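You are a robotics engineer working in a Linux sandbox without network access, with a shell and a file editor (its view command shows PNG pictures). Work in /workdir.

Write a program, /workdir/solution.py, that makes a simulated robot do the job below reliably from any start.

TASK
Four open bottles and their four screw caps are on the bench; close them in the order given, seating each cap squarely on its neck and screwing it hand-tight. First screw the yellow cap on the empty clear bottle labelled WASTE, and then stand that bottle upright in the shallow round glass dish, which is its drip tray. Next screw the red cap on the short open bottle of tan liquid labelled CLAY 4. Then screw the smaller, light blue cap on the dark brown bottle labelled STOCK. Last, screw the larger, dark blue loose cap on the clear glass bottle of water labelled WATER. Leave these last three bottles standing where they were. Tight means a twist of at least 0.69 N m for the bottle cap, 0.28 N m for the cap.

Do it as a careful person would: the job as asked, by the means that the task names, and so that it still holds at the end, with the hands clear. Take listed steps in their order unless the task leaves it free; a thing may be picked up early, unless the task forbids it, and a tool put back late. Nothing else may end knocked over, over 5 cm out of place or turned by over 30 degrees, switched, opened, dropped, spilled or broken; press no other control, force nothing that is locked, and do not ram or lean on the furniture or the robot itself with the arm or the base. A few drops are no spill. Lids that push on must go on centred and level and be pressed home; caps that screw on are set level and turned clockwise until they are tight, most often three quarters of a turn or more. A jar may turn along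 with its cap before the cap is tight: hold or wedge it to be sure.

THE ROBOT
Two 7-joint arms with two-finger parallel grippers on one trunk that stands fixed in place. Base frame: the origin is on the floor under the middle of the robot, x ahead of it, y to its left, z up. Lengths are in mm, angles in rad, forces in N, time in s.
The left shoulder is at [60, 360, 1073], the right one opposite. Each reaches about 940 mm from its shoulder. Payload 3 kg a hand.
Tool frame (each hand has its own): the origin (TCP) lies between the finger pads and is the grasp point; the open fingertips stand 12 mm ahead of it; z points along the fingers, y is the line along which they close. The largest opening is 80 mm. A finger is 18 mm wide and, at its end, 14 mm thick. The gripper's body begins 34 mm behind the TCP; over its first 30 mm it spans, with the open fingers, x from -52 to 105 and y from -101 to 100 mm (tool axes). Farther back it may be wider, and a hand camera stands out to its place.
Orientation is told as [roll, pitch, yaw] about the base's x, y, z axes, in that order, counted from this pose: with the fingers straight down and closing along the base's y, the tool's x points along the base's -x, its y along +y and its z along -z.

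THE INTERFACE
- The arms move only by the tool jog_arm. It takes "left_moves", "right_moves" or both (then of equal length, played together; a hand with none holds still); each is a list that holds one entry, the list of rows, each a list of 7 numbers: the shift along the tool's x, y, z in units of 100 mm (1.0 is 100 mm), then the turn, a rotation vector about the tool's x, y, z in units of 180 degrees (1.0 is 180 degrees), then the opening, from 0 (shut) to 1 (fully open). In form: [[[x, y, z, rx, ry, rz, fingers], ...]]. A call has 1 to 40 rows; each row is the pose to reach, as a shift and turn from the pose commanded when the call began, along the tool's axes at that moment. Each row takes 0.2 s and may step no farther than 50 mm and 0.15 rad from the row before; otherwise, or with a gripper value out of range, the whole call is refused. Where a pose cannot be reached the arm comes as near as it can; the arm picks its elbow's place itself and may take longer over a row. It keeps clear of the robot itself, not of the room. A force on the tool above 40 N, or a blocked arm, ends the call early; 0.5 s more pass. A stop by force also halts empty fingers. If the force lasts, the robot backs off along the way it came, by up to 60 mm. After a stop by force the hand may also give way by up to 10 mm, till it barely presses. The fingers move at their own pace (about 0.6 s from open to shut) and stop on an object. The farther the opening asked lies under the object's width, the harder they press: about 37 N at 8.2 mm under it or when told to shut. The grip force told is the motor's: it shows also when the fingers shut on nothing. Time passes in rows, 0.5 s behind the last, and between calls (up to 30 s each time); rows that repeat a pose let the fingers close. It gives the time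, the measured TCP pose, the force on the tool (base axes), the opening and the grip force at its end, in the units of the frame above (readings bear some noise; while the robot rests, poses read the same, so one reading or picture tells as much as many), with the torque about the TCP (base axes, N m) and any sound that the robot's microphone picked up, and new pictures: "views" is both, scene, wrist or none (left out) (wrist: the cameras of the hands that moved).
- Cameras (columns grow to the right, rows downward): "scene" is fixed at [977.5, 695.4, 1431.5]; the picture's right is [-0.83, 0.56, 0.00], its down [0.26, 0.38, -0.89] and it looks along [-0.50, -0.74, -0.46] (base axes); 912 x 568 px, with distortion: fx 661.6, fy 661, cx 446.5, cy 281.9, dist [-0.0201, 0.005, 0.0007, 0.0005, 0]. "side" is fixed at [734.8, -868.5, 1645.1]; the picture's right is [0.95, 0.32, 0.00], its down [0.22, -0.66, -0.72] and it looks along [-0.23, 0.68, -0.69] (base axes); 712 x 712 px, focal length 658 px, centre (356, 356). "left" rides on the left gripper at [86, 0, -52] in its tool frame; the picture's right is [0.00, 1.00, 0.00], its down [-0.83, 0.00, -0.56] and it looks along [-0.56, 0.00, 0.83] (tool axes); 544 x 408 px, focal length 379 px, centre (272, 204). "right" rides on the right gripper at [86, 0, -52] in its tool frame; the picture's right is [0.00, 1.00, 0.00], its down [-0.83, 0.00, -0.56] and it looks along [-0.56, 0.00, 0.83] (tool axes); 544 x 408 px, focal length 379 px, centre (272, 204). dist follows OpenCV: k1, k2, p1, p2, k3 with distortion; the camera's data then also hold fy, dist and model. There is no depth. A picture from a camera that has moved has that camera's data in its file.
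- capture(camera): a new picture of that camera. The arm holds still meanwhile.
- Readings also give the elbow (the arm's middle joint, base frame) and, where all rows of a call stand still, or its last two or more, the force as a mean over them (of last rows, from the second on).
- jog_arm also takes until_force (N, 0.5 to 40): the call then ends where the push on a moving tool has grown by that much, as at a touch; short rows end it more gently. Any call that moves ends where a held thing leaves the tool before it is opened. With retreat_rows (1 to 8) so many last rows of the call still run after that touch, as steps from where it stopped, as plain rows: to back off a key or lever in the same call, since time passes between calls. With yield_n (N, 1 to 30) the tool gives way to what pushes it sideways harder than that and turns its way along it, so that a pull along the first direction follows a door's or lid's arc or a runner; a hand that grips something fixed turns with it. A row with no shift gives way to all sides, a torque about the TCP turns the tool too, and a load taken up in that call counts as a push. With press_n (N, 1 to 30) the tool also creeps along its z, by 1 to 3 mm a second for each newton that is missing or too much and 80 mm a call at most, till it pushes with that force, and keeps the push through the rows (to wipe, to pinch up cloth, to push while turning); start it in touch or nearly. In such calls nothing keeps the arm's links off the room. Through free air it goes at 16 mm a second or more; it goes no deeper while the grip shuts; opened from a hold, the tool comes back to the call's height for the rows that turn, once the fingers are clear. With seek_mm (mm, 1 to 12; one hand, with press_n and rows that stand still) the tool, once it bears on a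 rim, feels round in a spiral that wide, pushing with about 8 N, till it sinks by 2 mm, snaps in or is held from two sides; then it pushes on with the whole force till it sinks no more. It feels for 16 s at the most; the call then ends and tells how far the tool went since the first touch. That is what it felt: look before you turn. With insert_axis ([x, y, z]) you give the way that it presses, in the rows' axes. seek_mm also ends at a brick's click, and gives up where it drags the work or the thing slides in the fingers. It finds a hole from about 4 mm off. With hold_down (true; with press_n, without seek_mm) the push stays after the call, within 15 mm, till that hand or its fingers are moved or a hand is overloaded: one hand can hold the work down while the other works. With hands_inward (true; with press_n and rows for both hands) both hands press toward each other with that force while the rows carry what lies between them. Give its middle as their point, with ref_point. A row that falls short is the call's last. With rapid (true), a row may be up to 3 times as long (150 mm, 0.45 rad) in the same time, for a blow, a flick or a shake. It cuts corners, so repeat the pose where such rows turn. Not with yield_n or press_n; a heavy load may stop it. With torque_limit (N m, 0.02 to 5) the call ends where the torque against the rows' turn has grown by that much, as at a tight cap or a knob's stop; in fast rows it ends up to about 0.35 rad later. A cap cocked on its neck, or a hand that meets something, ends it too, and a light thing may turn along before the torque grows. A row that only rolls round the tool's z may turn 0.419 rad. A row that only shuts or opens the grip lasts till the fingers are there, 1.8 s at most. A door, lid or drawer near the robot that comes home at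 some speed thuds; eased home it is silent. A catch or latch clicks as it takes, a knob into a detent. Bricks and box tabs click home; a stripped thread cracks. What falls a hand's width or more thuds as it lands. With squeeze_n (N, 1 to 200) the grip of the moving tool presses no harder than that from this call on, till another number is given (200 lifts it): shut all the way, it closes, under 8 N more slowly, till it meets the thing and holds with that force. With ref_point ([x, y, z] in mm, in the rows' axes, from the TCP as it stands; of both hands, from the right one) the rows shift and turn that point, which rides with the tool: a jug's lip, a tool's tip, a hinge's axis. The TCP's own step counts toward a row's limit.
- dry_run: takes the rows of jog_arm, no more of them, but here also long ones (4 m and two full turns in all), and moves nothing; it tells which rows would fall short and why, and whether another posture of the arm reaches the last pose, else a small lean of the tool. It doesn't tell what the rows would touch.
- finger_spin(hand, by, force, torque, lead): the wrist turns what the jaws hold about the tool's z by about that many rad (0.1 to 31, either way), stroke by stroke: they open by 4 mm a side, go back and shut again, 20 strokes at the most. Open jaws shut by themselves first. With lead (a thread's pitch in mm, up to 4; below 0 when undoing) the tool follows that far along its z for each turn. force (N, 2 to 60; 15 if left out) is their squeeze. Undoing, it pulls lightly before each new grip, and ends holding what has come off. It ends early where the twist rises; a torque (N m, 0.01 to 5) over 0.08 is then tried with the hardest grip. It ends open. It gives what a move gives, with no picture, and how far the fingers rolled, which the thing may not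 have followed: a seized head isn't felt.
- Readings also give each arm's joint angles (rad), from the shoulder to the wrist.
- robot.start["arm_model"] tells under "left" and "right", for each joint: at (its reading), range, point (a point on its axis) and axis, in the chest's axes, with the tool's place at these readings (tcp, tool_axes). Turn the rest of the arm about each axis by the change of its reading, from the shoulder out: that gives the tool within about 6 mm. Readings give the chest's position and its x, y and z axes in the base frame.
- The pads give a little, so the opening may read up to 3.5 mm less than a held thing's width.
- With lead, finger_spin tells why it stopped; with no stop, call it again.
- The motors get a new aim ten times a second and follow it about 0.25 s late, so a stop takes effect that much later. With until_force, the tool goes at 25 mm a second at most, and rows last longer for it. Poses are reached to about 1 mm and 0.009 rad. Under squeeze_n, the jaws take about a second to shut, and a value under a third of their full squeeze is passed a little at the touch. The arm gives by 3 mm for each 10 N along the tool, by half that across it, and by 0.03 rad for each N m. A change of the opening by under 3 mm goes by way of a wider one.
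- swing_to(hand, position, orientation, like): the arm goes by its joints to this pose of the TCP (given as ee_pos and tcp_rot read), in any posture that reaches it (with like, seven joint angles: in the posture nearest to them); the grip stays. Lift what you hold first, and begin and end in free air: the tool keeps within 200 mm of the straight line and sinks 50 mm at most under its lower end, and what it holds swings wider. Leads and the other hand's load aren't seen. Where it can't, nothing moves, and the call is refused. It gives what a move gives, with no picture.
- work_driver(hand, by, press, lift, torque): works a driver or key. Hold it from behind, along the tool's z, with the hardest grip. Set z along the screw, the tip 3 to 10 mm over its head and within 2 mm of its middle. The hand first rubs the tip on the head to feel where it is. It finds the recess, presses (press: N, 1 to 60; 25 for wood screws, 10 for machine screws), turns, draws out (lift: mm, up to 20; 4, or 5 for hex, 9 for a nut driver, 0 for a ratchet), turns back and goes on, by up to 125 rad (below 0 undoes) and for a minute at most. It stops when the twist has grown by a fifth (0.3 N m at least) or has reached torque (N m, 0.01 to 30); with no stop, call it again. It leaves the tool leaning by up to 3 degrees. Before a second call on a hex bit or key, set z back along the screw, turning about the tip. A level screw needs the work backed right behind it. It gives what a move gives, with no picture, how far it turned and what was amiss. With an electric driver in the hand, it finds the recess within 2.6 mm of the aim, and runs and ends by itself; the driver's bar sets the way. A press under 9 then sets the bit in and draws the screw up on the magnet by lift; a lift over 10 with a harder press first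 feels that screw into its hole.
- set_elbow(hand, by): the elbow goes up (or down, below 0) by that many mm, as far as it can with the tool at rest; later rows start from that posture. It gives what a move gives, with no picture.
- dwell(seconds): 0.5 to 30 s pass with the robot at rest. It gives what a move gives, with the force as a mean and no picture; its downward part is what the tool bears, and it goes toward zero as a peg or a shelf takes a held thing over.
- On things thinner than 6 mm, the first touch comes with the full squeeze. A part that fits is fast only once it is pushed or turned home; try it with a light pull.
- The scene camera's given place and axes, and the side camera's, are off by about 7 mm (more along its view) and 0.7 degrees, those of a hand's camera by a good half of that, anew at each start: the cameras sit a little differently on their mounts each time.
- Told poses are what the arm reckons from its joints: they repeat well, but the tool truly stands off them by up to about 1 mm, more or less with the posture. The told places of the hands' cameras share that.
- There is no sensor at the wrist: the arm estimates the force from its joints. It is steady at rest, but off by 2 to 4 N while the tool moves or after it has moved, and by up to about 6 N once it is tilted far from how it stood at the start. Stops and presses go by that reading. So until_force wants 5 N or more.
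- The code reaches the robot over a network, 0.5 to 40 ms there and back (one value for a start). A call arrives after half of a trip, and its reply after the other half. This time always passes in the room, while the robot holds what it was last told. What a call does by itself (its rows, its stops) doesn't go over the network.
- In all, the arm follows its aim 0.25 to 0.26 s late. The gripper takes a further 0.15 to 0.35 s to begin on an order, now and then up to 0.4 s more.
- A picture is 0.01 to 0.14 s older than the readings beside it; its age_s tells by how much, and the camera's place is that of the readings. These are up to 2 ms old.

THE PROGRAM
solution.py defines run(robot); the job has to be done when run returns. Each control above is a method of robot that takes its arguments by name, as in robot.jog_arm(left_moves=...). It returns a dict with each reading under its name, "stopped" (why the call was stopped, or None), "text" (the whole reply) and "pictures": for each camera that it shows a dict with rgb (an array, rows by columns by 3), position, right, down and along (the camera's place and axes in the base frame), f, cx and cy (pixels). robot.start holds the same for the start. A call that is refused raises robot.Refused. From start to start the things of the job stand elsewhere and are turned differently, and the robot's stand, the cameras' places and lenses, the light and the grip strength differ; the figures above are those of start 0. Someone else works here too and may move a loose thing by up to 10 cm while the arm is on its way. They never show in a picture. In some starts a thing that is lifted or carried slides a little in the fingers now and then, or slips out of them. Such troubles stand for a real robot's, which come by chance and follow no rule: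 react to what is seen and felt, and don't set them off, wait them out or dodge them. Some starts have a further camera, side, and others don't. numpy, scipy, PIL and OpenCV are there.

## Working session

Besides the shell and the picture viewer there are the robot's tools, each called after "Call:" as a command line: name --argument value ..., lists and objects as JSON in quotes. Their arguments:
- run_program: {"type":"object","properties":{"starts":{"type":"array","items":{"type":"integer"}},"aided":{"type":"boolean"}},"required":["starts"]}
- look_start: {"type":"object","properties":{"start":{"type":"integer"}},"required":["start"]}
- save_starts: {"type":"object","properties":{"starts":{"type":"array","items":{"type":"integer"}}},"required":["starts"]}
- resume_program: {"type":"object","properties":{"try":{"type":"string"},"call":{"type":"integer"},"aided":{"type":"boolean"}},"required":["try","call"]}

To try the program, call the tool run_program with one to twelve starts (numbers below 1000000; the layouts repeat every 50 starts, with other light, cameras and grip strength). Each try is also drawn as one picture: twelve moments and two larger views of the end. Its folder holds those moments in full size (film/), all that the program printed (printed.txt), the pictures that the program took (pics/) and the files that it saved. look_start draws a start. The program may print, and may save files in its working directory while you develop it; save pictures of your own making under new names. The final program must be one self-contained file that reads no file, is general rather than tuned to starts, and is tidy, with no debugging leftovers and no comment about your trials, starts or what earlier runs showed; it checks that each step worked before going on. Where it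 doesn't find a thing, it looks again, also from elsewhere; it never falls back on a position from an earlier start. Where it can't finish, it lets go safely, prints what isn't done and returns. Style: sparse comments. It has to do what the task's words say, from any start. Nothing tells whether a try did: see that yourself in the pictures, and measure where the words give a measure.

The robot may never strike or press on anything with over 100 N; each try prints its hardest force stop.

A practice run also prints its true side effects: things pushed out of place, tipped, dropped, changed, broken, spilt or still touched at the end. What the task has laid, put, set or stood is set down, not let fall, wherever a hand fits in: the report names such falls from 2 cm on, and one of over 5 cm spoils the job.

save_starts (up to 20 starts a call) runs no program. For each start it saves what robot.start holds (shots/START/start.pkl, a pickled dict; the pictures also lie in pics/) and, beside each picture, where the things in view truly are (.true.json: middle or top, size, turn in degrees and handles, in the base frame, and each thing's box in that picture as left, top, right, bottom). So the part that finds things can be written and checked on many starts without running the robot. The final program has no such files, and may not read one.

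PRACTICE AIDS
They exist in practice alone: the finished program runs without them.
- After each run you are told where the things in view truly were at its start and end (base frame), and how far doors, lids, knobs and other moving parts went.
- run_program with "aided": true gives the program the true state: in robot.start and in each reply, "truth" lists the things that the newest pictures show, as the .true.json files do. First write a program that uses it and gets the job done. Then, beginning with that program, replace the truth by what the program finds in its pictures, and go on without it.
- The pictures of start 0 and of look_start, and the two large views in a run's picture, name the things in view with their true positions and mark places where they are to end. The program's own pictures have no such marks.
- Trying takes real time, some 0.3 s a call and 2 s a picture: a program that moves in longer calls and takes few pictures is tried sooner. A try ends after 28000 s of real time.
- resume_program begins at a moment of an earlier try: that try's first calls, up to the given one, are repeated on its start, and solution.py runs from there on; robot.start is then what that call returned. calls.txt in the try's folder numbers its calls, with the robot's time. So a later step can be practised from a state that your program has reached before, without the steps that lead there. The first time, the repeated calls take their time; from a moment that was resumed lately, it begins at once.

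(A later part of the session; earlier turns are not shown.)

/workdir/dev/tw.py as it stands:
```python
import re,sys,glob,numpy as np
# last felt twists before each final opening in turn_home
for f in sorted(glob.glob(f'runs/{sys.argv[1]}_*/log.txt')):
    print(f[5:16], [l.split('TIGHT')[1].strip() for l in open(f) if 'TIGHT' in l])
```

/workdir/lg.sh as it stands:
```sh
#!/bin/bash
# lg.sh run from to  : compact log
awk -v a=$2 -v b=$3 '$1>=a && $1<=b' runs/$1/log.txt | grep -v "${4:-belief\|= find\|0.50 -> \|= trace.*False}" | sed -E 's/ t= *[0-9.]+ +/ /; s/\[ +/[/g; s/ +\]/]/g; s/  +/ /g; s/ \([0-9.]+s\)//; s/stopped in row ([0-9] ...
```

```bash
cd /workdir && python3 dev/tw.py 032 | cut -c1-220; W=200 ./lg.sh 032_start528 120 150
```

```text
032_start37 ['[0.48 0.71 0.96 1.06]', '[0.54 0.85 1.07 1.15]', '[0.33 0.56 0.37 1.07]', '[0.86 0.86 0.91 1.02]']
032_start50 ['[0.54 0.61 0.67 1.24]', '[0.3  0.29 0.72 1.25]', '[0.46 0.46 0.54 0.5 ]', '[0.66 0.86 0.86 1.07]']
032_start50 ['[0.54 0.84 1.07 1.18]', '[0.52 0.54 0.6  1.13]', '[0.45 0.32 0.35 0.75]', '[0.78 0.9  1.   1.21]']
032_start50 ['[0.62 0.66 1.03 1.37]', '[0.6  0.57 0.75 1.09]', '[0.43 0.5  0.49 0.9 ]', '[0.6  0.95 0.87 1.15]']
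032_start50 ['[0.5  0.74 0.71 1.31]', '[0.21 0.32 0.42 1.23]', '[0.45 0.36 0.47 0.91]', '[0.72 0.91 0.93 1.11]']
032_start51 ['[0.63 0.66 0.54 1.15]', '[0.48 0.54 0.64 1.34]', '[0.3  0.42 0.3  0.91]', '[0.6  0.87 0.84 1.09]']
032_start51 ['[0.57 0.43 0.98 1.49]', '[0.82 0.66 0.79 1.23]', '[0.42 0.47 0.44 0.53]', '[0.69 0.9  1.04 1.21]']
032_start51 ['[0.61 0.69 0.64 1.22]', '[0.51 0.92 1.01 1.37]', '[0.48 0.45 0.48 0.89]', '[0.62 0.83 0.99 1.  ]']
032_start52 ['[0.45 0.62 0.98 1.42]', '[0.54 0.49 1.02 1.13]', '[0.37 0.33 0.57 0.58]', '[0.8  0.81 1.07 1.14]']
032_start52 ['[0.78 0.61 0.62 1.18]', '[0.5  0.53 1.01 1.4 ]', '[0.42 0.46 0.44 0.65]', '[0.54 0.93 1.01 1.07]']
032_start52 ['[0.57 0.86 1.02 1.33]', '[0.48 0.58 0.89 1.27]', '[0.27 0.52 0.29 0.74]', '[0.69 0.92 0.9  1.05]']
032_start52 ['[0.64 0.84 0.72 1.12]', '[0.56 0.57 0.77 1.09]', '[0.32 0.3  0.49 0.71]', '[0.68 0.93 0.99 1.2 ]']
120 l 2 view p=[600.2 42. 1290.] r=[0.2 6.8 -30.3] F=[0.5 -0.3 2.8] M=[-0.04 -0.1 0.21] w=80.0 g=0.2 q3=0.4
120 >> review [685.24 -356.38] [719.11 -26.41] [702.17 -191.4]
120 >> overlook [754.81 10.99] 0
121 l 1 p=[619.7 77.2 1289.9] r=[0.2 6.8 -26.7] F=[-1. 0.3 1.5] M=[-0.12 -0.22 0.21] w=80.0 g=0.0 q3=0.4
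122 l 2 view p=[620. 78.4 1289.9] r=[0.3 6.8 -26.7] F=[0.7 -0.7 1.] M=[0.13 -0.1 0.04] w=80.0 g=0.1 q3=0.4
122 >> overlook [801.88 -198.72] 0
123 l 12 p=[446.5 549.1 1290.2] r=[-0.2 0. 26.1] F=[0.8 0. 0.3] M=[0.01 0.01 0.18] w=80.0 g=0.1 q3=-0.0
124 r 11 p=[672.6 -228.8 1291.9] r=[0. 6.6 12.3] F=[-1.1 -1.2 -0.5] M=[-0.13 -0.19 -0.06] w=72.0 g=0.1 q3=0.0
125 r 1 p=[670.4 -226.3 1290.4] r=[0. 7.2 12.2] F=[-1.4 -0.1 -0.3] M=[-0.26 -0.23 -0.08] w=72.0 g=0.0 q3=0.0
126 r 2 view p=[670.8 -226.5 1289.8] r=[0. 7.2 12.2] F=[-2.1 -0.8 -0.6] M=[-0.19 -0.32 -0.04] w=72.0 g=0.1 q3=0.0
126 >> route_to WASTE bottle@[719.12 -26.41]^0.0 [687.25 -357.63] () dish@[687.25 -357.63]^0.0
126 = route WASTE bottle@[719.12 -26.41]^0.0 [687.25 -357.63] (left, right) 37.00 -> Route(right tilt 0 off -0 lift 37.0 [719.12 -26.41]->[687.25 -357.63] n34) 
126 >> carry WASTE bottle@[719.12 -26.41]^0.0 Route(right tilt 0 off -0 lift 37.0 [719.12 -26.41]->[687.25 -357.63] n34) dish@[687.25 -357.63]^0.0
126 >> lift WASTE bottle@[719.12 -26.41]^0.0 Route(right tilt 0 off -0 lift 37.0 [719.12 -26.41]->[687.25 -357.63] n34)
126 >> grasp right WASTE bottle@[719.12 -26.41]^0.0 0.47 0.00
126 >> hover right WASTE bottle@[719.12 -26.41]^0.0 0.47 0.00
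127 r 7 p=[718.5 -25.6 1099.1] r=[0. 0.3 26.5] F=[-0.3 -1.3 0.8] M=[0.11 -0.01 0.08] w=72.0 g=0.0 q3=0.1
128 r 2 view p=[719.1 -25.8 1097.9] r=[0.1 0.3 26.4] F=[-0.2 -0.1 -0.8] M=[-0.03 -0.03 0.03] w=72.0 g=0.1 q3=0.1
128 = confirm WASTE bottle@[719.12 -26.41]^0.0 view128 -> True WASTE bottle@[717.41 -24.22]^0.0
128 >> grip right WASTE bottle@[717.41 -24.22]^0.0 [717.41 -24.22 1036.]
129 r 2 uf9 p=[717.4 -23.6 1035.9] r=[0.1 0.4 26.4] F=[-0.5 1.1 -0.2] M=[-0.21 -0.05 0.13] w=72.0 g=0.0 q3=0.1
130 r 1 p=[717.5 -23.7 1036.] r=[0.1 0.3 26.7] F=[-0.1 0.1 -0.5] M=[-0.07 -0.06 0.07] w=56.0 g=37.4 q3=0.1
131 r 3 p=[717.3 -22.7 1053.] r=[0. 0.3 26.8] F=[0.3 -1.1 -2.6] M=[0.13 -0.09 -0.06] w=56.0 g=36.7 q3=0.1
132 r 2 view p=[717.4 -23.4 1052.9] r=[0. 0.3 26.7] F=[0.3 -1. -2.5] M=[0.12 -0.07 -0.1] w=56.0 g=36.7 q3=0.1
132 = best_level WASTE bottle@[717.25 -23.78]^0.0 [0. 5.63 11.27 16.9] view132 -> (WASTE bottle@[717.36 -23.69]^16.9, 0.78) 
132 = left_behind WASTE bottle@[717.25 -23.78]^16.9 0.00 view132 -> False 
133 r 3 p=[717.8 -23.3 1073.5] r=[0. 0.2 26.8] F=[0.9 -1.5 -0.3] M=[-0.02 -0.03 -0.03] w=0.0 g=25.8 q3=0.1 ['stopped in row 3 (right hand): the held thing left the tool; the commanded pose is now the 
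133 !! TROUBLE carry Trouble('the WASTE bottle slipped out of the fingers')
133 >> recover 
133 >> let_go left
133 >> let_go right
134 r 1 p=[717.8 -23.3 1073.3] r=[0. 0.2 26.8] F=[1.3 -1.4 -0.3] M=[-0.03 0.01 -0.02] w=72.4 g=0.1 q3=0.1
135 r 1 p=[717.8 -23.6 1084.2] r=[0. 0.2 26.8] F=[-1.2 -1.7 -1.7] M=[-0.06 -0.26 -0.06] w=72.4 g=0.0 q3=0.1
136 r 18 p=[402.8 -618.2 1289.2] r=[0. 0.1 -36.7] F=[-0.3 -0.3 -1.4] M=[-0.05 -0.06 -0.04] w=72.4 g=0.1 q3=-0.3
136 >> stand_in_dish WASTE bottle@[717.89 -23.56]^0.0 dish@[687.25 -357.63]^0.0
136 >> review [717.89 -23.56]
136 >> overlook [717.89 -23.56] 0
137 l 13 p=[602.5 44.1 1291.] r=[0.3 6.8 -30.2] F=[1.4 -0.3 0.9] M=[-0.02 -0.15 0.14] w=72.0 g=0.0 q3=0.4
138 l 2 view p=[600.6 43.3 1292.2] r=[0.1 6.8 -30.2] F=[1.4 -0.8 1.] M=[0.07 0.11 0.06] w=72.0 g=0.1 q3=0.4
138 >> review [687.25 -357.63] [718.35 -24.29] [702.8 -190.96]
138 >> overlook [755.39 10.42] 0
139 l 1 p=[619.7 78.1 1292.2] r=[-0.5 6.7 -26.9] F=[0.7 1.6 0.] M=[-0.17 0.01 0.08] w=72.0 g=0.0 q3=0.4
140 l 1 p=[619.7 77.7 1290.5] r=[0.2 6.8 -26.8] F=[0.3 -0.2 3.8] M=[-0.07 -0.1 0.09] w=72.0 g=0.1 q3=0.4
141 l 2 view p=[619.6 77.7 1290.5] r=[0.2 6.8 -26.8] F=[-0.8 0.7 4.1] M=[-0.19 -0.24 0.13] w=72.0 g=0.0 q3=0.4
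141 >> overlook [802.05 -198.09] 0
142 l 12 p=[445.3 549.5 1292.1] r=[0. -0.1 26.5] F=[1.4 0.7 2.] M=[-0.11 0.24 0.09] w=72.0 g=0.0 q3=-0.0
143 l 1 p=[446.1 549.5 1290.1] r=[0.1 -0.1 25.9] F=[1.2 -1.1 2.6] M=[0.03 0.17 0.] w=72.0 g=0.1 q3=-0.0
144 r 11 p=[669.8 -227.2 1289.9] r=[0.1 6.7 12.2] F=[-1. -0.5 -0.8] M=[0.05 -0.18 0.11] w=72.4 g=0.1 q3=0.0
145 r 2 view p=[669.9 -227.2 1289.4] r=[0.1 6.8 12.2] F=[-0.4 -0.7 -0.6] M=[0.01 -0.13 0.14] w=72.4 g=0.1 q3=0.0
145 >> route_to WASTE bottle@[718.17 -24.14]^0.0 [686.92 -357.6] () dish@[686.92 -357.6]^0.0
145 = route WASTE bottle@[718.17 -24.14]^0.0 [686.92 -357.6] (left, right) 37.00 -> Route(right tilt 0 off -0 lift 37.0 [718.17 -24.14]->[686.92 -357.6] n35) 
145 >> carry WASTE bottle@[718.17 -24.14]^0.0 Route(right tilt 0 off -0 lift 37.0 [718.17 -24.14]->[686.92 -357.6] n35) dish@[686.92 -357.6]^0.0
145 >> lift WASTE bottle@[718.17 -24.14]^0.0 Route(right tilt 0 off -0 lift 37.0 [718.17 -24.14]->[686.92 -357.6] n35)
145 >> grasp right WASTE bottle@[718.17 -24.14]^0.0 0.47 0.00
145 >> hover right WASTE bottle@[718.17 -24.14]^0.0 0.47 0.00
146 r 7 p=[718.1 -24.3 1098.] r=[0.1 0.2 26.8] F=[0. -0.3 -1.2] M=[-0.07 -0.14 0.01] w=72.4 g=0.0 q3=0.1
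147 r 2 view p=[718.1 -24.3 1098.] r=[0.1 0.2 26.8] F=[-0.4 -0.5 -1.2] M=[-0.05 -0.21 0.03] w=72.4 g=0.1 q3=0.1
147 = confirm WASTE bottle@[718.17 -24.14]^0.0 view147 -> True WASTE bottle@[716.95 -22.23]^0.0
147 >> grip right WASTE bottle@[716.95 -22.23]^0.0 [716.95 -22.23 1036.]
148 r 2 uf9 p=[716.9 -21.8 1035.4] r=[0.1 0.2 26.8] F=[-0.5 -1. -0.5] M=[0.19 0.04 0.17] w=72.4 g=0.1 q3=0.1
149 r 1 p=[717. -21.9 1035.5] r=[0.2 0.2 26.8] F=[-0.1 -1.4 -0.4] M=[0.2 0.04 0.18] w=56.0 g=36.6 q3=0.1
150 r 3 p=[716.8 -22.3 1052.] r=[0.2 0.2 26.8] F=[0.3 -0.7 -3.1] M=[0.19 0.16 0.03] w=56.0 g=36.8 q3=0.1
```

```bash
cd /workdir && cat src/p0_head.py src/p4_arm.py src/p5_scene.py
```

```text
"""Screws four caps on four bottles and stands the waste bottle in its dish."""
import heapq
import itertools
import math
from collections import namedtuple

import cv2
import numpy as np
from scipy import ndimage
from scipy.optimize import least_squares
from scipy.spatial import cKDTree
from scipy.spatial.transform import Rotation as Rot

BENCH = 900.0
UP = np.array([0.0, 0.0, 1.0])
TOOL_DOWN = np.diag([-1.0, 1.0, -1.0])

# Things are bodies of revolution. A profile lists (radius, height); a single pair is a visible ring.
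# A colour is a box of log(red / green), log(blue / green) and brightness, against the bench's grey.
# thread is the level at which a cap's rim meets a bottle's thread.
Kind = namedtuple('Kind', 'radius height colour body neck ring thread', defaults=(None, None, None))
GLASS = [(33.5, 0.6), (35.0, 5.0), (34.9, 96.5), (32.6, 100.0), (29.3, 107.0)]
GLASS_NECK = [(21.6, 120.0), (20.6, 140.1)]
WIDE_CAP = [(28.5, 0.0), (27.0, 21.0), (25.4, 25.7)]
KINDS = {
    'yellow cap': Kind(28.5, 26, ((0.0, 0.3), (-4.0, -0.55), (0.2, 9)), WIDE_CAP),
    'red cap': Kind(28.5, 31, ((0.45, 4.0), (-0.08, 0.5), (0.15, 9)), [(28.4, 0.1), (27.0, 26.0), (25.3, 30.7)]),
    'light blue cap': Kind(23.5, 26, ((-0.45, -0.08), (0.25, 0.66), (0.25, 9)), [(23.7, 0.4), (23.6, 25.1)]),
    'dark blue cap': Kind(28.5, 26, ((-0.8, 0.0), (0.55, 4.0), (0.15, 9)), WIDE_CAP),
    'CLAY 4 bottle': Kind(32, 114, ((0.07, 0.28), (-0.42, -0.09), (0.4, 9)),
                          [(29.2, 3.8), (30.0, 5.3), (29.3, 68.6), (27.9, 73.9)],
                          [(21.8, 96.0), (20.6, 114.3)], [(18.7, 92.2)], 89.7),
    'STOCK bottle': Kind(35, 136, ((0.04, 1.0), (-0.15, 0.15), (0.0, 0.42)),
                         [(33.9, 2.5), (35.0, 4.9), (34.7, 85.6), (32.6, 93.0)],
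                         [(18.3, 112.0), (18.3, 136.1)], None, 120.4),
    'WASTE bottle': Kind(35, 140, ((-0.2, -0.04), (-0.09, -0.012), (0.2, 1.3)), GLASS, GLASS_NECK, None, 121),
    'WATER bottle': Kind(35, 140, ((-0.2, -0.035), (-0.02, 0.05), (0.3, 1.6)), GLASS, GLASS_NECK, [(32.8, 77.1)], 121),
    'dish': Kind(44, 14, None, None, None, [(43.4, 12.5)]),
}


def unit(v):
    return v / np.maximum(np.linalg.norm(v, axis=-1, keepdims=True), 1e-9)


def dot(a, b):
    return (a * b).sum(-1)


def wrap(a):
    return (a + math.pi) % (2 * math.pi) - math.pi


def heading(angle):
    return np.array([math.cos(angle), math.sin(angle)])


def above(xy, height):
    return np.array([xy[0], xy[1], BENCH + height])


def distance(a, b):
    return float(np.hypot(a[0] - b[0], a[1] - b[1]))


CRUISE = 235.0
LOOKOUT = 390.0
PITCH = 4.0


class Trouble(Exception):
    """A step did not go as it should."""


def euler_angles(tool):
    R = tool @ TOOL_DOWN
    if abs(R[2, 0]) > 0.99999:
        return [0.0, -math.copysign(math.pi / 2, R[2, 0]), math.atan2(-R[0, 1], R[1, 1])]
    return Rot.from_matrix(R).as_euler('xyz').tolist()


class Arm:
    """Moves one arm. readings is shared by both arms; aim is the pose last commanded."""

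    def __init__(self, robot, name, readings):
        self.robot, self.name, self.readings = robot, name, readings
        self.side = 1 if name == 'left' else -1
        self.chain = Chain(robot.start['arm_model'][name], robot.start)
        self.mount = np.zeros(6)
        self.aim = self.tcp, self.tool
        self.opening = OPEN
        self.load = self.load_offset = self.load_axis = self.load_width = None

    def read(self, key):
        return np.array(self.readings[f'{self.name}_{key}'], float)

    @property
    def tcp(self):
        return self.read('ee_pos')

    @property
    def tool(self):
        return Rot.from_euler('xyz', self.read('tcp_rot')).as_matrix() @ TOOL_DOWN

    @property
    def width(self):
        return float(self.read('gripper_width'))

    def twist(self, xy):
        """The torque on the hand about the upright axis through xy."""
        return float(self.read('moment')[2] + np.cross(self.tcp - above(xy, 0), self.read('ft_force'))[2] / 1000)

    def bearing(self, xy):
        return math.atan2(xy[1] - self.chain.shoulder[1], xy[0] - self.chain.shoulder[0])

    def range_to(self, xy):
        return distance(xy, self.chain.shoulder)

    def polar(self, bearing, reach):
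        return self.chain.shoulder[:2] + reach * heading(bearing)

    def yaw_offsets(self):
        """The yaws, counted from the bearing, that the wrist allows."""
        return np.sort(self.side * YAW_STEP * np.arange(-20, 11))

    def reaches(self, tcp, tool, extra=0.0):
        line = tcp - 207 * tool[:, 2] - self.chain.shoulder
        along = line @ tool[:, 2]
        wrist = math.hypot(along, np.linalg.norm(line - along * tool[:, 2]) - 88)
        return WRIST_REACH[0] < wrist < WRIST_REACH[1] + extra

    def natural(self, tcp, tool):
        q, _ = self.chain.postures(tcp, tool, 240)
        return q[np.argmin(q[:, 2] ** 2 + 0.3 * q[:, 4] ** 2 + 0.1 * q[:, 0] ** 2)] if len(q) else None

    def at_ease(self, tcp, tool):
        q = self.natural(tcp, tool)
        return q is not None and abs(q[2]) < 0.8 and np.minimum(q - self.chain.lo, self.chain.hi - q).min() > 0.25

    def jog(self, poses, **options):
        origin, axes = self.aim
        rows = [np.r_[(p - origin) @ axes / 100, Rot.from_matrix(axes.T @ R).as_rotvec() / math.pi,
                      self.opening / OPEN].tolist() for p, R in poses]
        reply = self.robot.jog_arm(**{f'{self.name}_moves': [rows]}, **options)
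        self.readings.update(reply)
        self.aim = (self.tcp, self.tool) if reply['stopped'] else poses[-1]
        if self.load:
            self.track_load('left the tool' in (reply['stopped'] or ''))
        return reply

    def track_load(self, gone=False):
        thing, foot = self.load, self.tcp + self.tool @ self.load_offset
        thing.xy, thing.foot = foot[:2], foot[2] - BENCH
        if gone or self.width < self.load_width - 7:
            self.load, thing.foot, thing.astray = None, 0.0, not thing.kind.neck
            raise Trouble(f'the {thing.name} slipped out of the fingers')

    def attach(self, thing, axis=UP):
        self.load, self.load_axis, self.load_width = thing, axis @ self.tool, self.width
        self.load_offset = (above(thing.xy, thing.foot) - self.tcp) @ self.tool

    def level_tilt(self):
        """The hand's tilt at which its load is upright."""
        return math.atan2(self.load_axis[0], -self.load_axis[2])

    def follow(self, way, step=45.0, turn=0.145, rest=0, **options):
        """Goes through the poses in straight lines; tells whether it was stopped."""
        places, tools = (np.array(part) for part in zip(self.aim, *way))
        spins = Rot.from_matrix(tools[:-1].transpose(0, 2, 1) @ tools[1:]).as_rotvec()
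        shifts = np.diff(places, axis=0)
        rows = np.maximum(np.linalg.norm(shifts, axis=1) / step, np.linalg.norm(spins, axis=1) / turn)
        clock = np.r_[0, np.cumsum(rows + 1e-6)]
        poses = []
        for t in np.interp(np.linspace(0, clock[-1], max(1, math.ceil(clock[-1] - 0.02)) + 1)[1:], clock,
                           np.arange(len(clock))):
            k = min(int(t), len(way) - 1)
            poses.append((places[k] + (t - k) * shifts[k], tools[k] @ Rot.from_rotvec((t - k) * spins[k]).as_matrix()))
        poses += poses[-1:] * rest
        while poses:
            turned = [Rot.from_matrix(self.aim[1].T @ R).magnitude() > 2.9 for _, R in poses[:40]]
            count = (turned + [True]).index(True)
            if self.jog(poses[:count], **options)['stopped']:
                return True
            poses = poses[count:]
        return False

    def go(self, way, **options):
        """A move through free air, which has to arrive."""
        stopped = self.follow(way, **options)
        askew = Rot.from_matrix(self.tool.T @ self.aim[1]).magnitude()
        if stopped or np.linalg.norm(self.tcp - self.aim[0]) > 12 or askew > 0.1:
            self.aim = self.tcp, self.tool
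            raise Trouble(f'the {self.name} hand did not get through')
        if np.linalg.norm(self.tcp - self.aim[0]) > 1.8 or askew > 0.015:
            self.aim = self.tcp, self.tool
            self.follow(way[-1:], **options)

    def shifted(self, shift):
        return [(self.aim[0] + shift, self.aim[1])]

    def touch_down(self, depth, force=6.0):
        """Lowers the hand gently; tells whether it met something."""
        return self.follow(self.shifted(-depth * UP), step=2.0, until_force=force)

    def land(self, level):
        """Lowers the load till it stands; tells whether it does so at this level."""
        level += self.load.kind.radius * np.linalg.norm((self.tool @ self.load_axis)[:2])
        if self.load.foot > level + 22:
            self.follow(self.shifted((level + 18 - self.load.foot) * UP), until_force=8)
        for leeway in (2.5, 5.5):
            touched = self.touch_down(self.load.foot - level + 9)
            if not touched or self.load.foot < level + leeway:
                return touched
        return False

    def within_reach(self, bearing, reach, height, offset, tilt):
        tool = from_above(bearing + offset, tilt)
        while reach > 500 and not self.reaches(above(self.polar(bearing, reach), height), tool, 9):
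            reach -= 1
        return above(self.polar(bearing, reach), height), tool

    def station(self):
        """The aim as bearing, reach, height, yaw from the bearing, and tilt."""
        p, R = self.aim
        bearing, wrist = self.bearing(p), self.side * self.read('joint angles')[6]
        offset = wrist + wrap(math.atan2(-R[0, 1], R[1, 1]) - bearing - wrist)
        return np.array([bearing, self.range_to(p), p[2] - BENCH, offset, math.asin(R[2, 0])])

    def sweep(self, first, last):
        count = math.ceil(max(np.linalg.norm((last - first)[:3] * [first[1], 1, 1]) / 33,
                              math.hypot(last[0] + last[3] - first[0] - first[3], last[4] - first[4]) / 0.13, 0.1))
        return [self.within_reach(*station) for station in np.linspace(first, last, count + 1)[1:]]

    def climb(self, height, xy=None, **options):
        """Goes straight up or down, as far as the arm's reach allows that."""
        first = self.station()
        if xy is not None:
            first[3] += first[0] - self.bearing(xy)
            first[:2] = self.bearing(xy), self.range_to(xy)
        self.go([self.within_reach(*first)] + self.sweep(first, np.r_[first[:2], height, first[3:]]), **options)

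    def travel(self, xy, height, yaw, tilt):
        """Goes up, over all that stands on the bench, and down to a pose above it."""
        first = self.station()
        last = np.array([self.bearing(xy), self.range_to(xy), height, yaw - self.bearing(xy), tilt])
        if np.abs((last - first) * [500, 1, 1, 100, 100]).max() < 2:
            return
        stations = [first] + [np.r_[end[:2], CRUISE, end[3:]] for end in (first, last) if end[2] < CRUISE] + [last]
        self.go([pose for pair in zip(stations, stations[1:]) for pose in self.sweep(*pair)])

    def swing(self, pose, posture=None, tries=3):
        posture = self.natural(*pose) if posture is None else posture
        if posture is None:
            raise Trouble(f'the {self.name} arm has no posture for its next pose')
        try:
            self.readings.update(self.robot.swing_to(hand=self.name, position=pose[0].tolist(),
                                                     orientation=euler_angles(pose[1]), like=posture.tolist()))
        except self.robot.Refused:
            if tries == 1:
                raise
            return self.swing(pose, posture, tries - 1)
        self.aim = self.tcp, self.tool
        if self.load:
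            self.track_load()
        if np.linalg.norm(self.tcp - pose[0]) > 12:
            raise Trouble(f'the {self.name} arm did not swing round')

    def unwind(self):
        """The elbow creeps sideways as the hand goes to and fro; this brings it upright again."""
        if abs(self.read('joint angles')[2]) > 0.45:
            self.swing(self.aim)

    def escape(self, xy, height, yaw, tilt):
        """Gets out of a posture in which rows fall short: up by single rows, then by the joints."""
        for _ in range(10):
            self.aim = self.tcp, self.tool
            if self.tcp[2] < BENCH + CRUISE + 40:
                inward = -25 * heading(self.bearing(self.tcp)) * (self.tcp[2] > BENCH + 185)
                self.follow(self.shifted(np.r_[inward, 35.0]))
        self.swing((above(xy, height), from_above(yaw, tilt)))

    def screw(self, xy, angle, turn=0.14, pitch=PITCH, **options):
        """Turns clockwise about the upright axis through xy, sinking with the thread."""
        origin, axes = self.aim
        lever, way = self.tcp - above(xy, 0), []
        for a in np.linspace(0, angle, math.ceil(abs(angle) / turn) + 1)[1:]:
            spin = Rot.from_rotvec(-a * UP).as_matrix()
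            way.append((origin + spin @ lever - lever - pitch * a / (2 * math.pi) * UP, spin @ axes))
        return self.follow(way, turn=turn, **options)

    def open(self, opening=OPEN):
        self.load, self.opening = None, opening
        if self.width < opening - 3:
            self.jog([self.aim])

    def shut(self, width):
        """Shuts the fingers on something that should be this wide."""
        self.opening = 0.0
        self.jog([self.aim])
        if abs(self.width - width) > 5:
            self.jog([self.aim] * 5)
        if abs(self.width - width) > 5:
            raise Trouble(f'the {self.name} fingers shut to {self.width:.0f} mm, not {width:.0f} mm')

    def look(self):
        picture = self.jog([self.aim] * 2, views='wrist')['pictures'][self.name]
        return View(picture, self.mount, self.tcp, self.tool, self.width)


SURE = 0.5
TINT_SLACK = 0.03


class Scene:
    """Finds the things of the job with the hands' cameras and keeps their places up to date."""

    def __init__(self, arms):
        self.arms = arms
        self.named = {name: Thing(name) for name in KINDS}
        self.things = []
        self.bench = Bench()

    def centre(self):
        return np.mean([thing.xy for thing in self.things] or [(680.0, 0.0)], 0)

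    def rest_pose(self, arm):
        x, y = self.centre()
        bearing = math.atan2(y, x) + arm.side * 0.55
        return arm.polar(bearing, 430), LOOKOUT, bearing, 0.0

    def parked(self, arm):
        return np.linalg.norm(arm.tcp - above(*self.rest_pose(arm)[:2])) < 60

    def park(self, arm):
        if arm.tool[2, 2] > -0.6:
            return arm.escape(*self.rest_pose(arm))
        try:
            if not self.parked(arm):
                arm.travel(*self.rest_pose(arm))
                arm.unwind()
        except Trouble:
            arm.escape(*self.rest_pose(arm))

    def make_way(self, arm):
        for other in self.arms:
            if other is not arm:
                self.park(other)

    def overlook(self, xy, variant=0, height=None):
        """A picture of the bench round xy; each variant is taken from elsewhere."""
        arms = sorted(self.arms, key=lambda arm: max(arm.range_to(xy), 780) + self.parked(arm))
        arm = arms[variant // 4 % 2] if arms[1].range_to(xy) < 850 else arms[0]
        offset, tilt = ((0.0, 0.12), (1.5, 0.12), (-1.5, 0.12), (3.0, 0.5))[variant % 4]
        offset, height = -arm.side * offset, height or LOOKOUT - (50 if variant else 0)
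        eye, sight = np.array([CAMERA_PLACE, CAMERA_AXES[2]]) @ from_above(arm.bearing(xy) + offset, tilt).T
        place = xy - (eye - sight * (height + eye[2] - 35) / sight[2])[:2]
        bearing, reach = arm.bearing(place), np.clip(arm.range_to(place), 300 + 340 * tilt, 640 + 340 * tilt)
        self.make_way(arm)
        try:
            arm.travel(arm.polar(bearing, reach), height, bearing + offset, tilt)
        except Trouble:
            self.park(arm)
        return arm.look()

    def reachable(self, xy):
        return min(arm.range_to(xy) for arm in self.arms) < 880

    def on_bench(self, xy):
        return self.reachable(xy) and self.bench.top[self.bench.grid.index(xy)]

    def discover(self, names, views, least):
        for name in names:
            thing = self.named[name]
            if thing not in self.things:
                xy, score = find(thing, views, self.things, self.reachable)
                if score > least:
                    thing.xy = xy
                    self.things.append(thing)

    def survey(self):
        """Looks over the bench, outward from what has been found, till all things are known."""
        mounts = [arm.mount for arm in self.arms]
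        places = [np.array([x, y], float) for x in range(80, 881, 200) for y in range(-875, 876, 175)]
        places = [xy for xy in places if 400 < min(arm.range_to(xy) for arm in self.arms) < 850]
        batch, views = [np.array([680.0, y]) for y in (420, 240, 60, -60, -240, -440)], []
        for lap in range(7):
            fresh = [self.overlook(xy, lap // 4) for xy in batch]
            views += fresh
            self.things = []
            self.discover([name for name in KINDS if 'cap' in name], views, 0.2)
            calibrate(self.things, views, mounts)
            self.things = []
            self.discover(KINDS, views, 0.45)
            for view in fresh[::-1]:
                self.discover(KINDS, [view], 0.6)
            refine(self.things, views, self.things, (3, 2), mounts)
            if len(self.things) == len(KINDS):
                return self.study(views)
            places.sort(key=lambda xy: distance(xy, self.centre()) + 300 * min(
                sum(v.lookup(v.blocked, v.project(above(xy, 0)), 1) == 0 for v in views), 2))
            batch, places = sorted(places[:4], key=lambda xy: xy[1]), places[4:]
        raise Trouble('not found: ' + ', '.join(name for name in KINDS if self.named[name] not in self.things))

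    def study(self, views):
        """Close looks from behind and from the side calibrate the cameras and map the bench."""
        close = []
        for arm, other in (self.arms[::-1], self.arms):
            ranked = sorted(self.things, key=lambda thing: arm.range_to(thing.xy) - other.range_to(thing.xy))
            self.make_way(arm)
            for k, thing in enumerate(ranked[:5]):
                offset, height = ((1.5, 195), (3.1, 280), (3.1, 195), (2.6, 280), (3.4, 240))[k]
                arm.travel(thing.xy, height, arm.bearing(thing.xy) - arm.side * offset, 0.0)
                close.append(arm.look())
        calibrate(self.things, views + close, [arm.mount for arm in self.arms])
        self.bench.learn(views + close, self.things)

    def map_again(self, xy):
        self.bench.learn([self.overlook(xy, variant) for variant in (1, 3, 2)], self.things)

    def confirm(self, thing, view, cover=0.3):
        """Tells whether a thing is about where it is thought to be, and corrects that place; None if out of view."""
        twin = thing.at(thing.xy)
        snap(twin, [view], self.things, 6)
        refine([twin], [view], self.things, (4, 3, 2))
        covered, score = belief(twin, [view], self.things, TINT_SLACK)
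        if covered < cover:
            return None
        if score >= SURE:
            thing.xy = twin.xy
        return bool(score >= SURE)

    def join(self, cap, bottle):
        bottle.xy, bottle.cap, bottle.cap_level = cap.xy, cap, bottle.kind.thread
        self.things.remove(cap)

    def shows_inside(self, bottle, dish, view):
        return bool(self.confirm(bottle, view) and self.confirm(dish, view, 0.15) and distance(bottle.xy, dish.xy) <= 9)

    def gauge_cap(self, arm, view):
        """Measures how the load's cap sits in the fingers; tells whether it is still level and firmly held."""
        load = arm.load
        cap = load.cap or load
        middle = above(load.xy, load.top - cap.kind.height / 2)
        fits = [fit_cap(cap, middle - slide * UP, UP, [view], [0 * view.blocked]) for slide in range(0, 16, 3)]
        match, middle, axis = max(fits, key=lambda fit: fit[0])
        if match <= 0.2:
            return False
        level = axis[2] > math.cos(0.06 if load.cap else 0.1)
        foot = middle - cap.kind.height / 2 * axis - load.cap_level * (UP if level else axis)
        load.xy, load.foot = foot[:2], foot[2] - BENCH
        arm.attach(load, UP if level else axis)
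        return level and arm.tcp[2] - BENCH < load.top + 3

    def best_level(self, bottle, levels, view):
        """The bottle as it fits the view best with its foot at one of the levels, and how well it does."""
        scores = {}
        for level in levels:
            twin = bottle.at(bottle.xy)
            twin.foot = level
            refine([twin], [view], self.things, (6, 4, 3, 2))
            scores[twin] = belief(twin, [view], self.things, TINT_SLACK)[1]
        return max(scores.items(), key=lambda item: item[1])

    def left_behind(self, bottle, level, view):
        """Whether a bottle's body still stands at this level, though its head has been lifted."""
        view.fill(view.blocked, view.contours(bottle)[1])
        twin, score = self.best_level(Thing(bottle.name, bottle.xy), np.linspace(level, bottle.foot, 4), view)
        return twin.foot == level and score > SURE

    def gauge_bottle(self, arm, view):
        """Measures how a bottle hangs in the fingers: by its outline if it is upright, else by its cap."""
        bottle = arm.load
        twin, score = self.best_level(bottle, bottle.foot - np.arange(0, 23, 2), view)
        if score > 0.58:
            bottle.xy, bottle.foot = twin.xy, twin.foot
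            arm.attach(bottle)
        elif bottle.cap:
            self.gauge_cap(arm, view)

    def review(self, *places, span=330.0):
        """Checks the things round these places, and finds those again that have moved."""
        due = [t for t in self.things if min(distance(t.xy, xy) for xy in places) < span
               and not t.occupied and all(t is not arm.load for arm in self.arms)
               and not any(cap.astray and distance(cap.xy, t.xy) < 35 for cap in self.things)]
        due.sort(key=lambda thing: -distance(thing.xy, places[0]))
        looks = dict.fromkeys(due, 0)
        while due:
            sought = due[0]
            if looks[sought] > 8:
                raise Trouble(f'the {sought.name} is nowhere to be seen')
            group = np.array([t.xy for t in due if distance(t.xy, sought.xy) < (1 if looks[sought] else 330)])
            aside = 200 * heading(looks[sought] * math.pi / 2) * (looks[sought] > 4)
            view = self.overlook((group.min(0) + group.max(0)) / 2 + aside, max(looks[sought] - 1, 0))
            looks[sought] += 1
            due = [thing for thing in due if not self.confirm(thing, view, 0.5)]
            due = [thing for thing in due if not self.trace(thing, view, 150 if looks[thing] < 3 else 600)]
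            if not due:
                self.bench.learn([view], self.things)

    def trace(self, thing, view, span):
        xy, score = find(thing, [view], self.things, lambda xy: distance(xy, thing.xy) < span and self.on_bench(xy))
        if score > 0.6:
            thing.xy = xy
        return score > 0.6

    def seek_fallen(self, cap):
        """Finds a cap that has slipped out, however it lies; gives its middle and the way that its top points."""
        others = [thing for thing in self.things if thing is not cap]
        necks = [(t.xy, level) for t in others if t.kind.neck and not t.cap and distance(t.xy, cap.xy) < 90
                 for level in (t.kind.thread, t.top)]
        views = [self.overlook(cap.xy)]
        for look in (1, 3, 2, *range(4, 12)):
            views.append(self.overlook(cap.xy + 250 * heading(look * 0.75 * math.pi) * (look > 3), look))
            places = [(xy, 0.0) for some in (views[-4:], views[-1:]) for xy in candidates(cap, some, 4)
                      if self.on_bench(xy)]
            match, middle, axis = find_fallen(cap, resting_poses(cap.kind, places + necks), views[-4:], others)
            if match > 0.14:
                close = [self.overlook(middle[:2], variant, CRUISE) for variant in (2, 0, 1, 3)]
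                poses = resting_poses(cap.kind, [(middle[:2], 0.0)] + necks) + [(middle, axis, LEANING)]
                match, middle, axis = find_fallen(cap, poses, close, others)
                if match > 0.25:
                    self.bench.learn(views + close, others + [cap.at(middle[:2])])
                    return middle, axis
        raise Trouble(f'the {cap.name} is nowhere to be seen')
```

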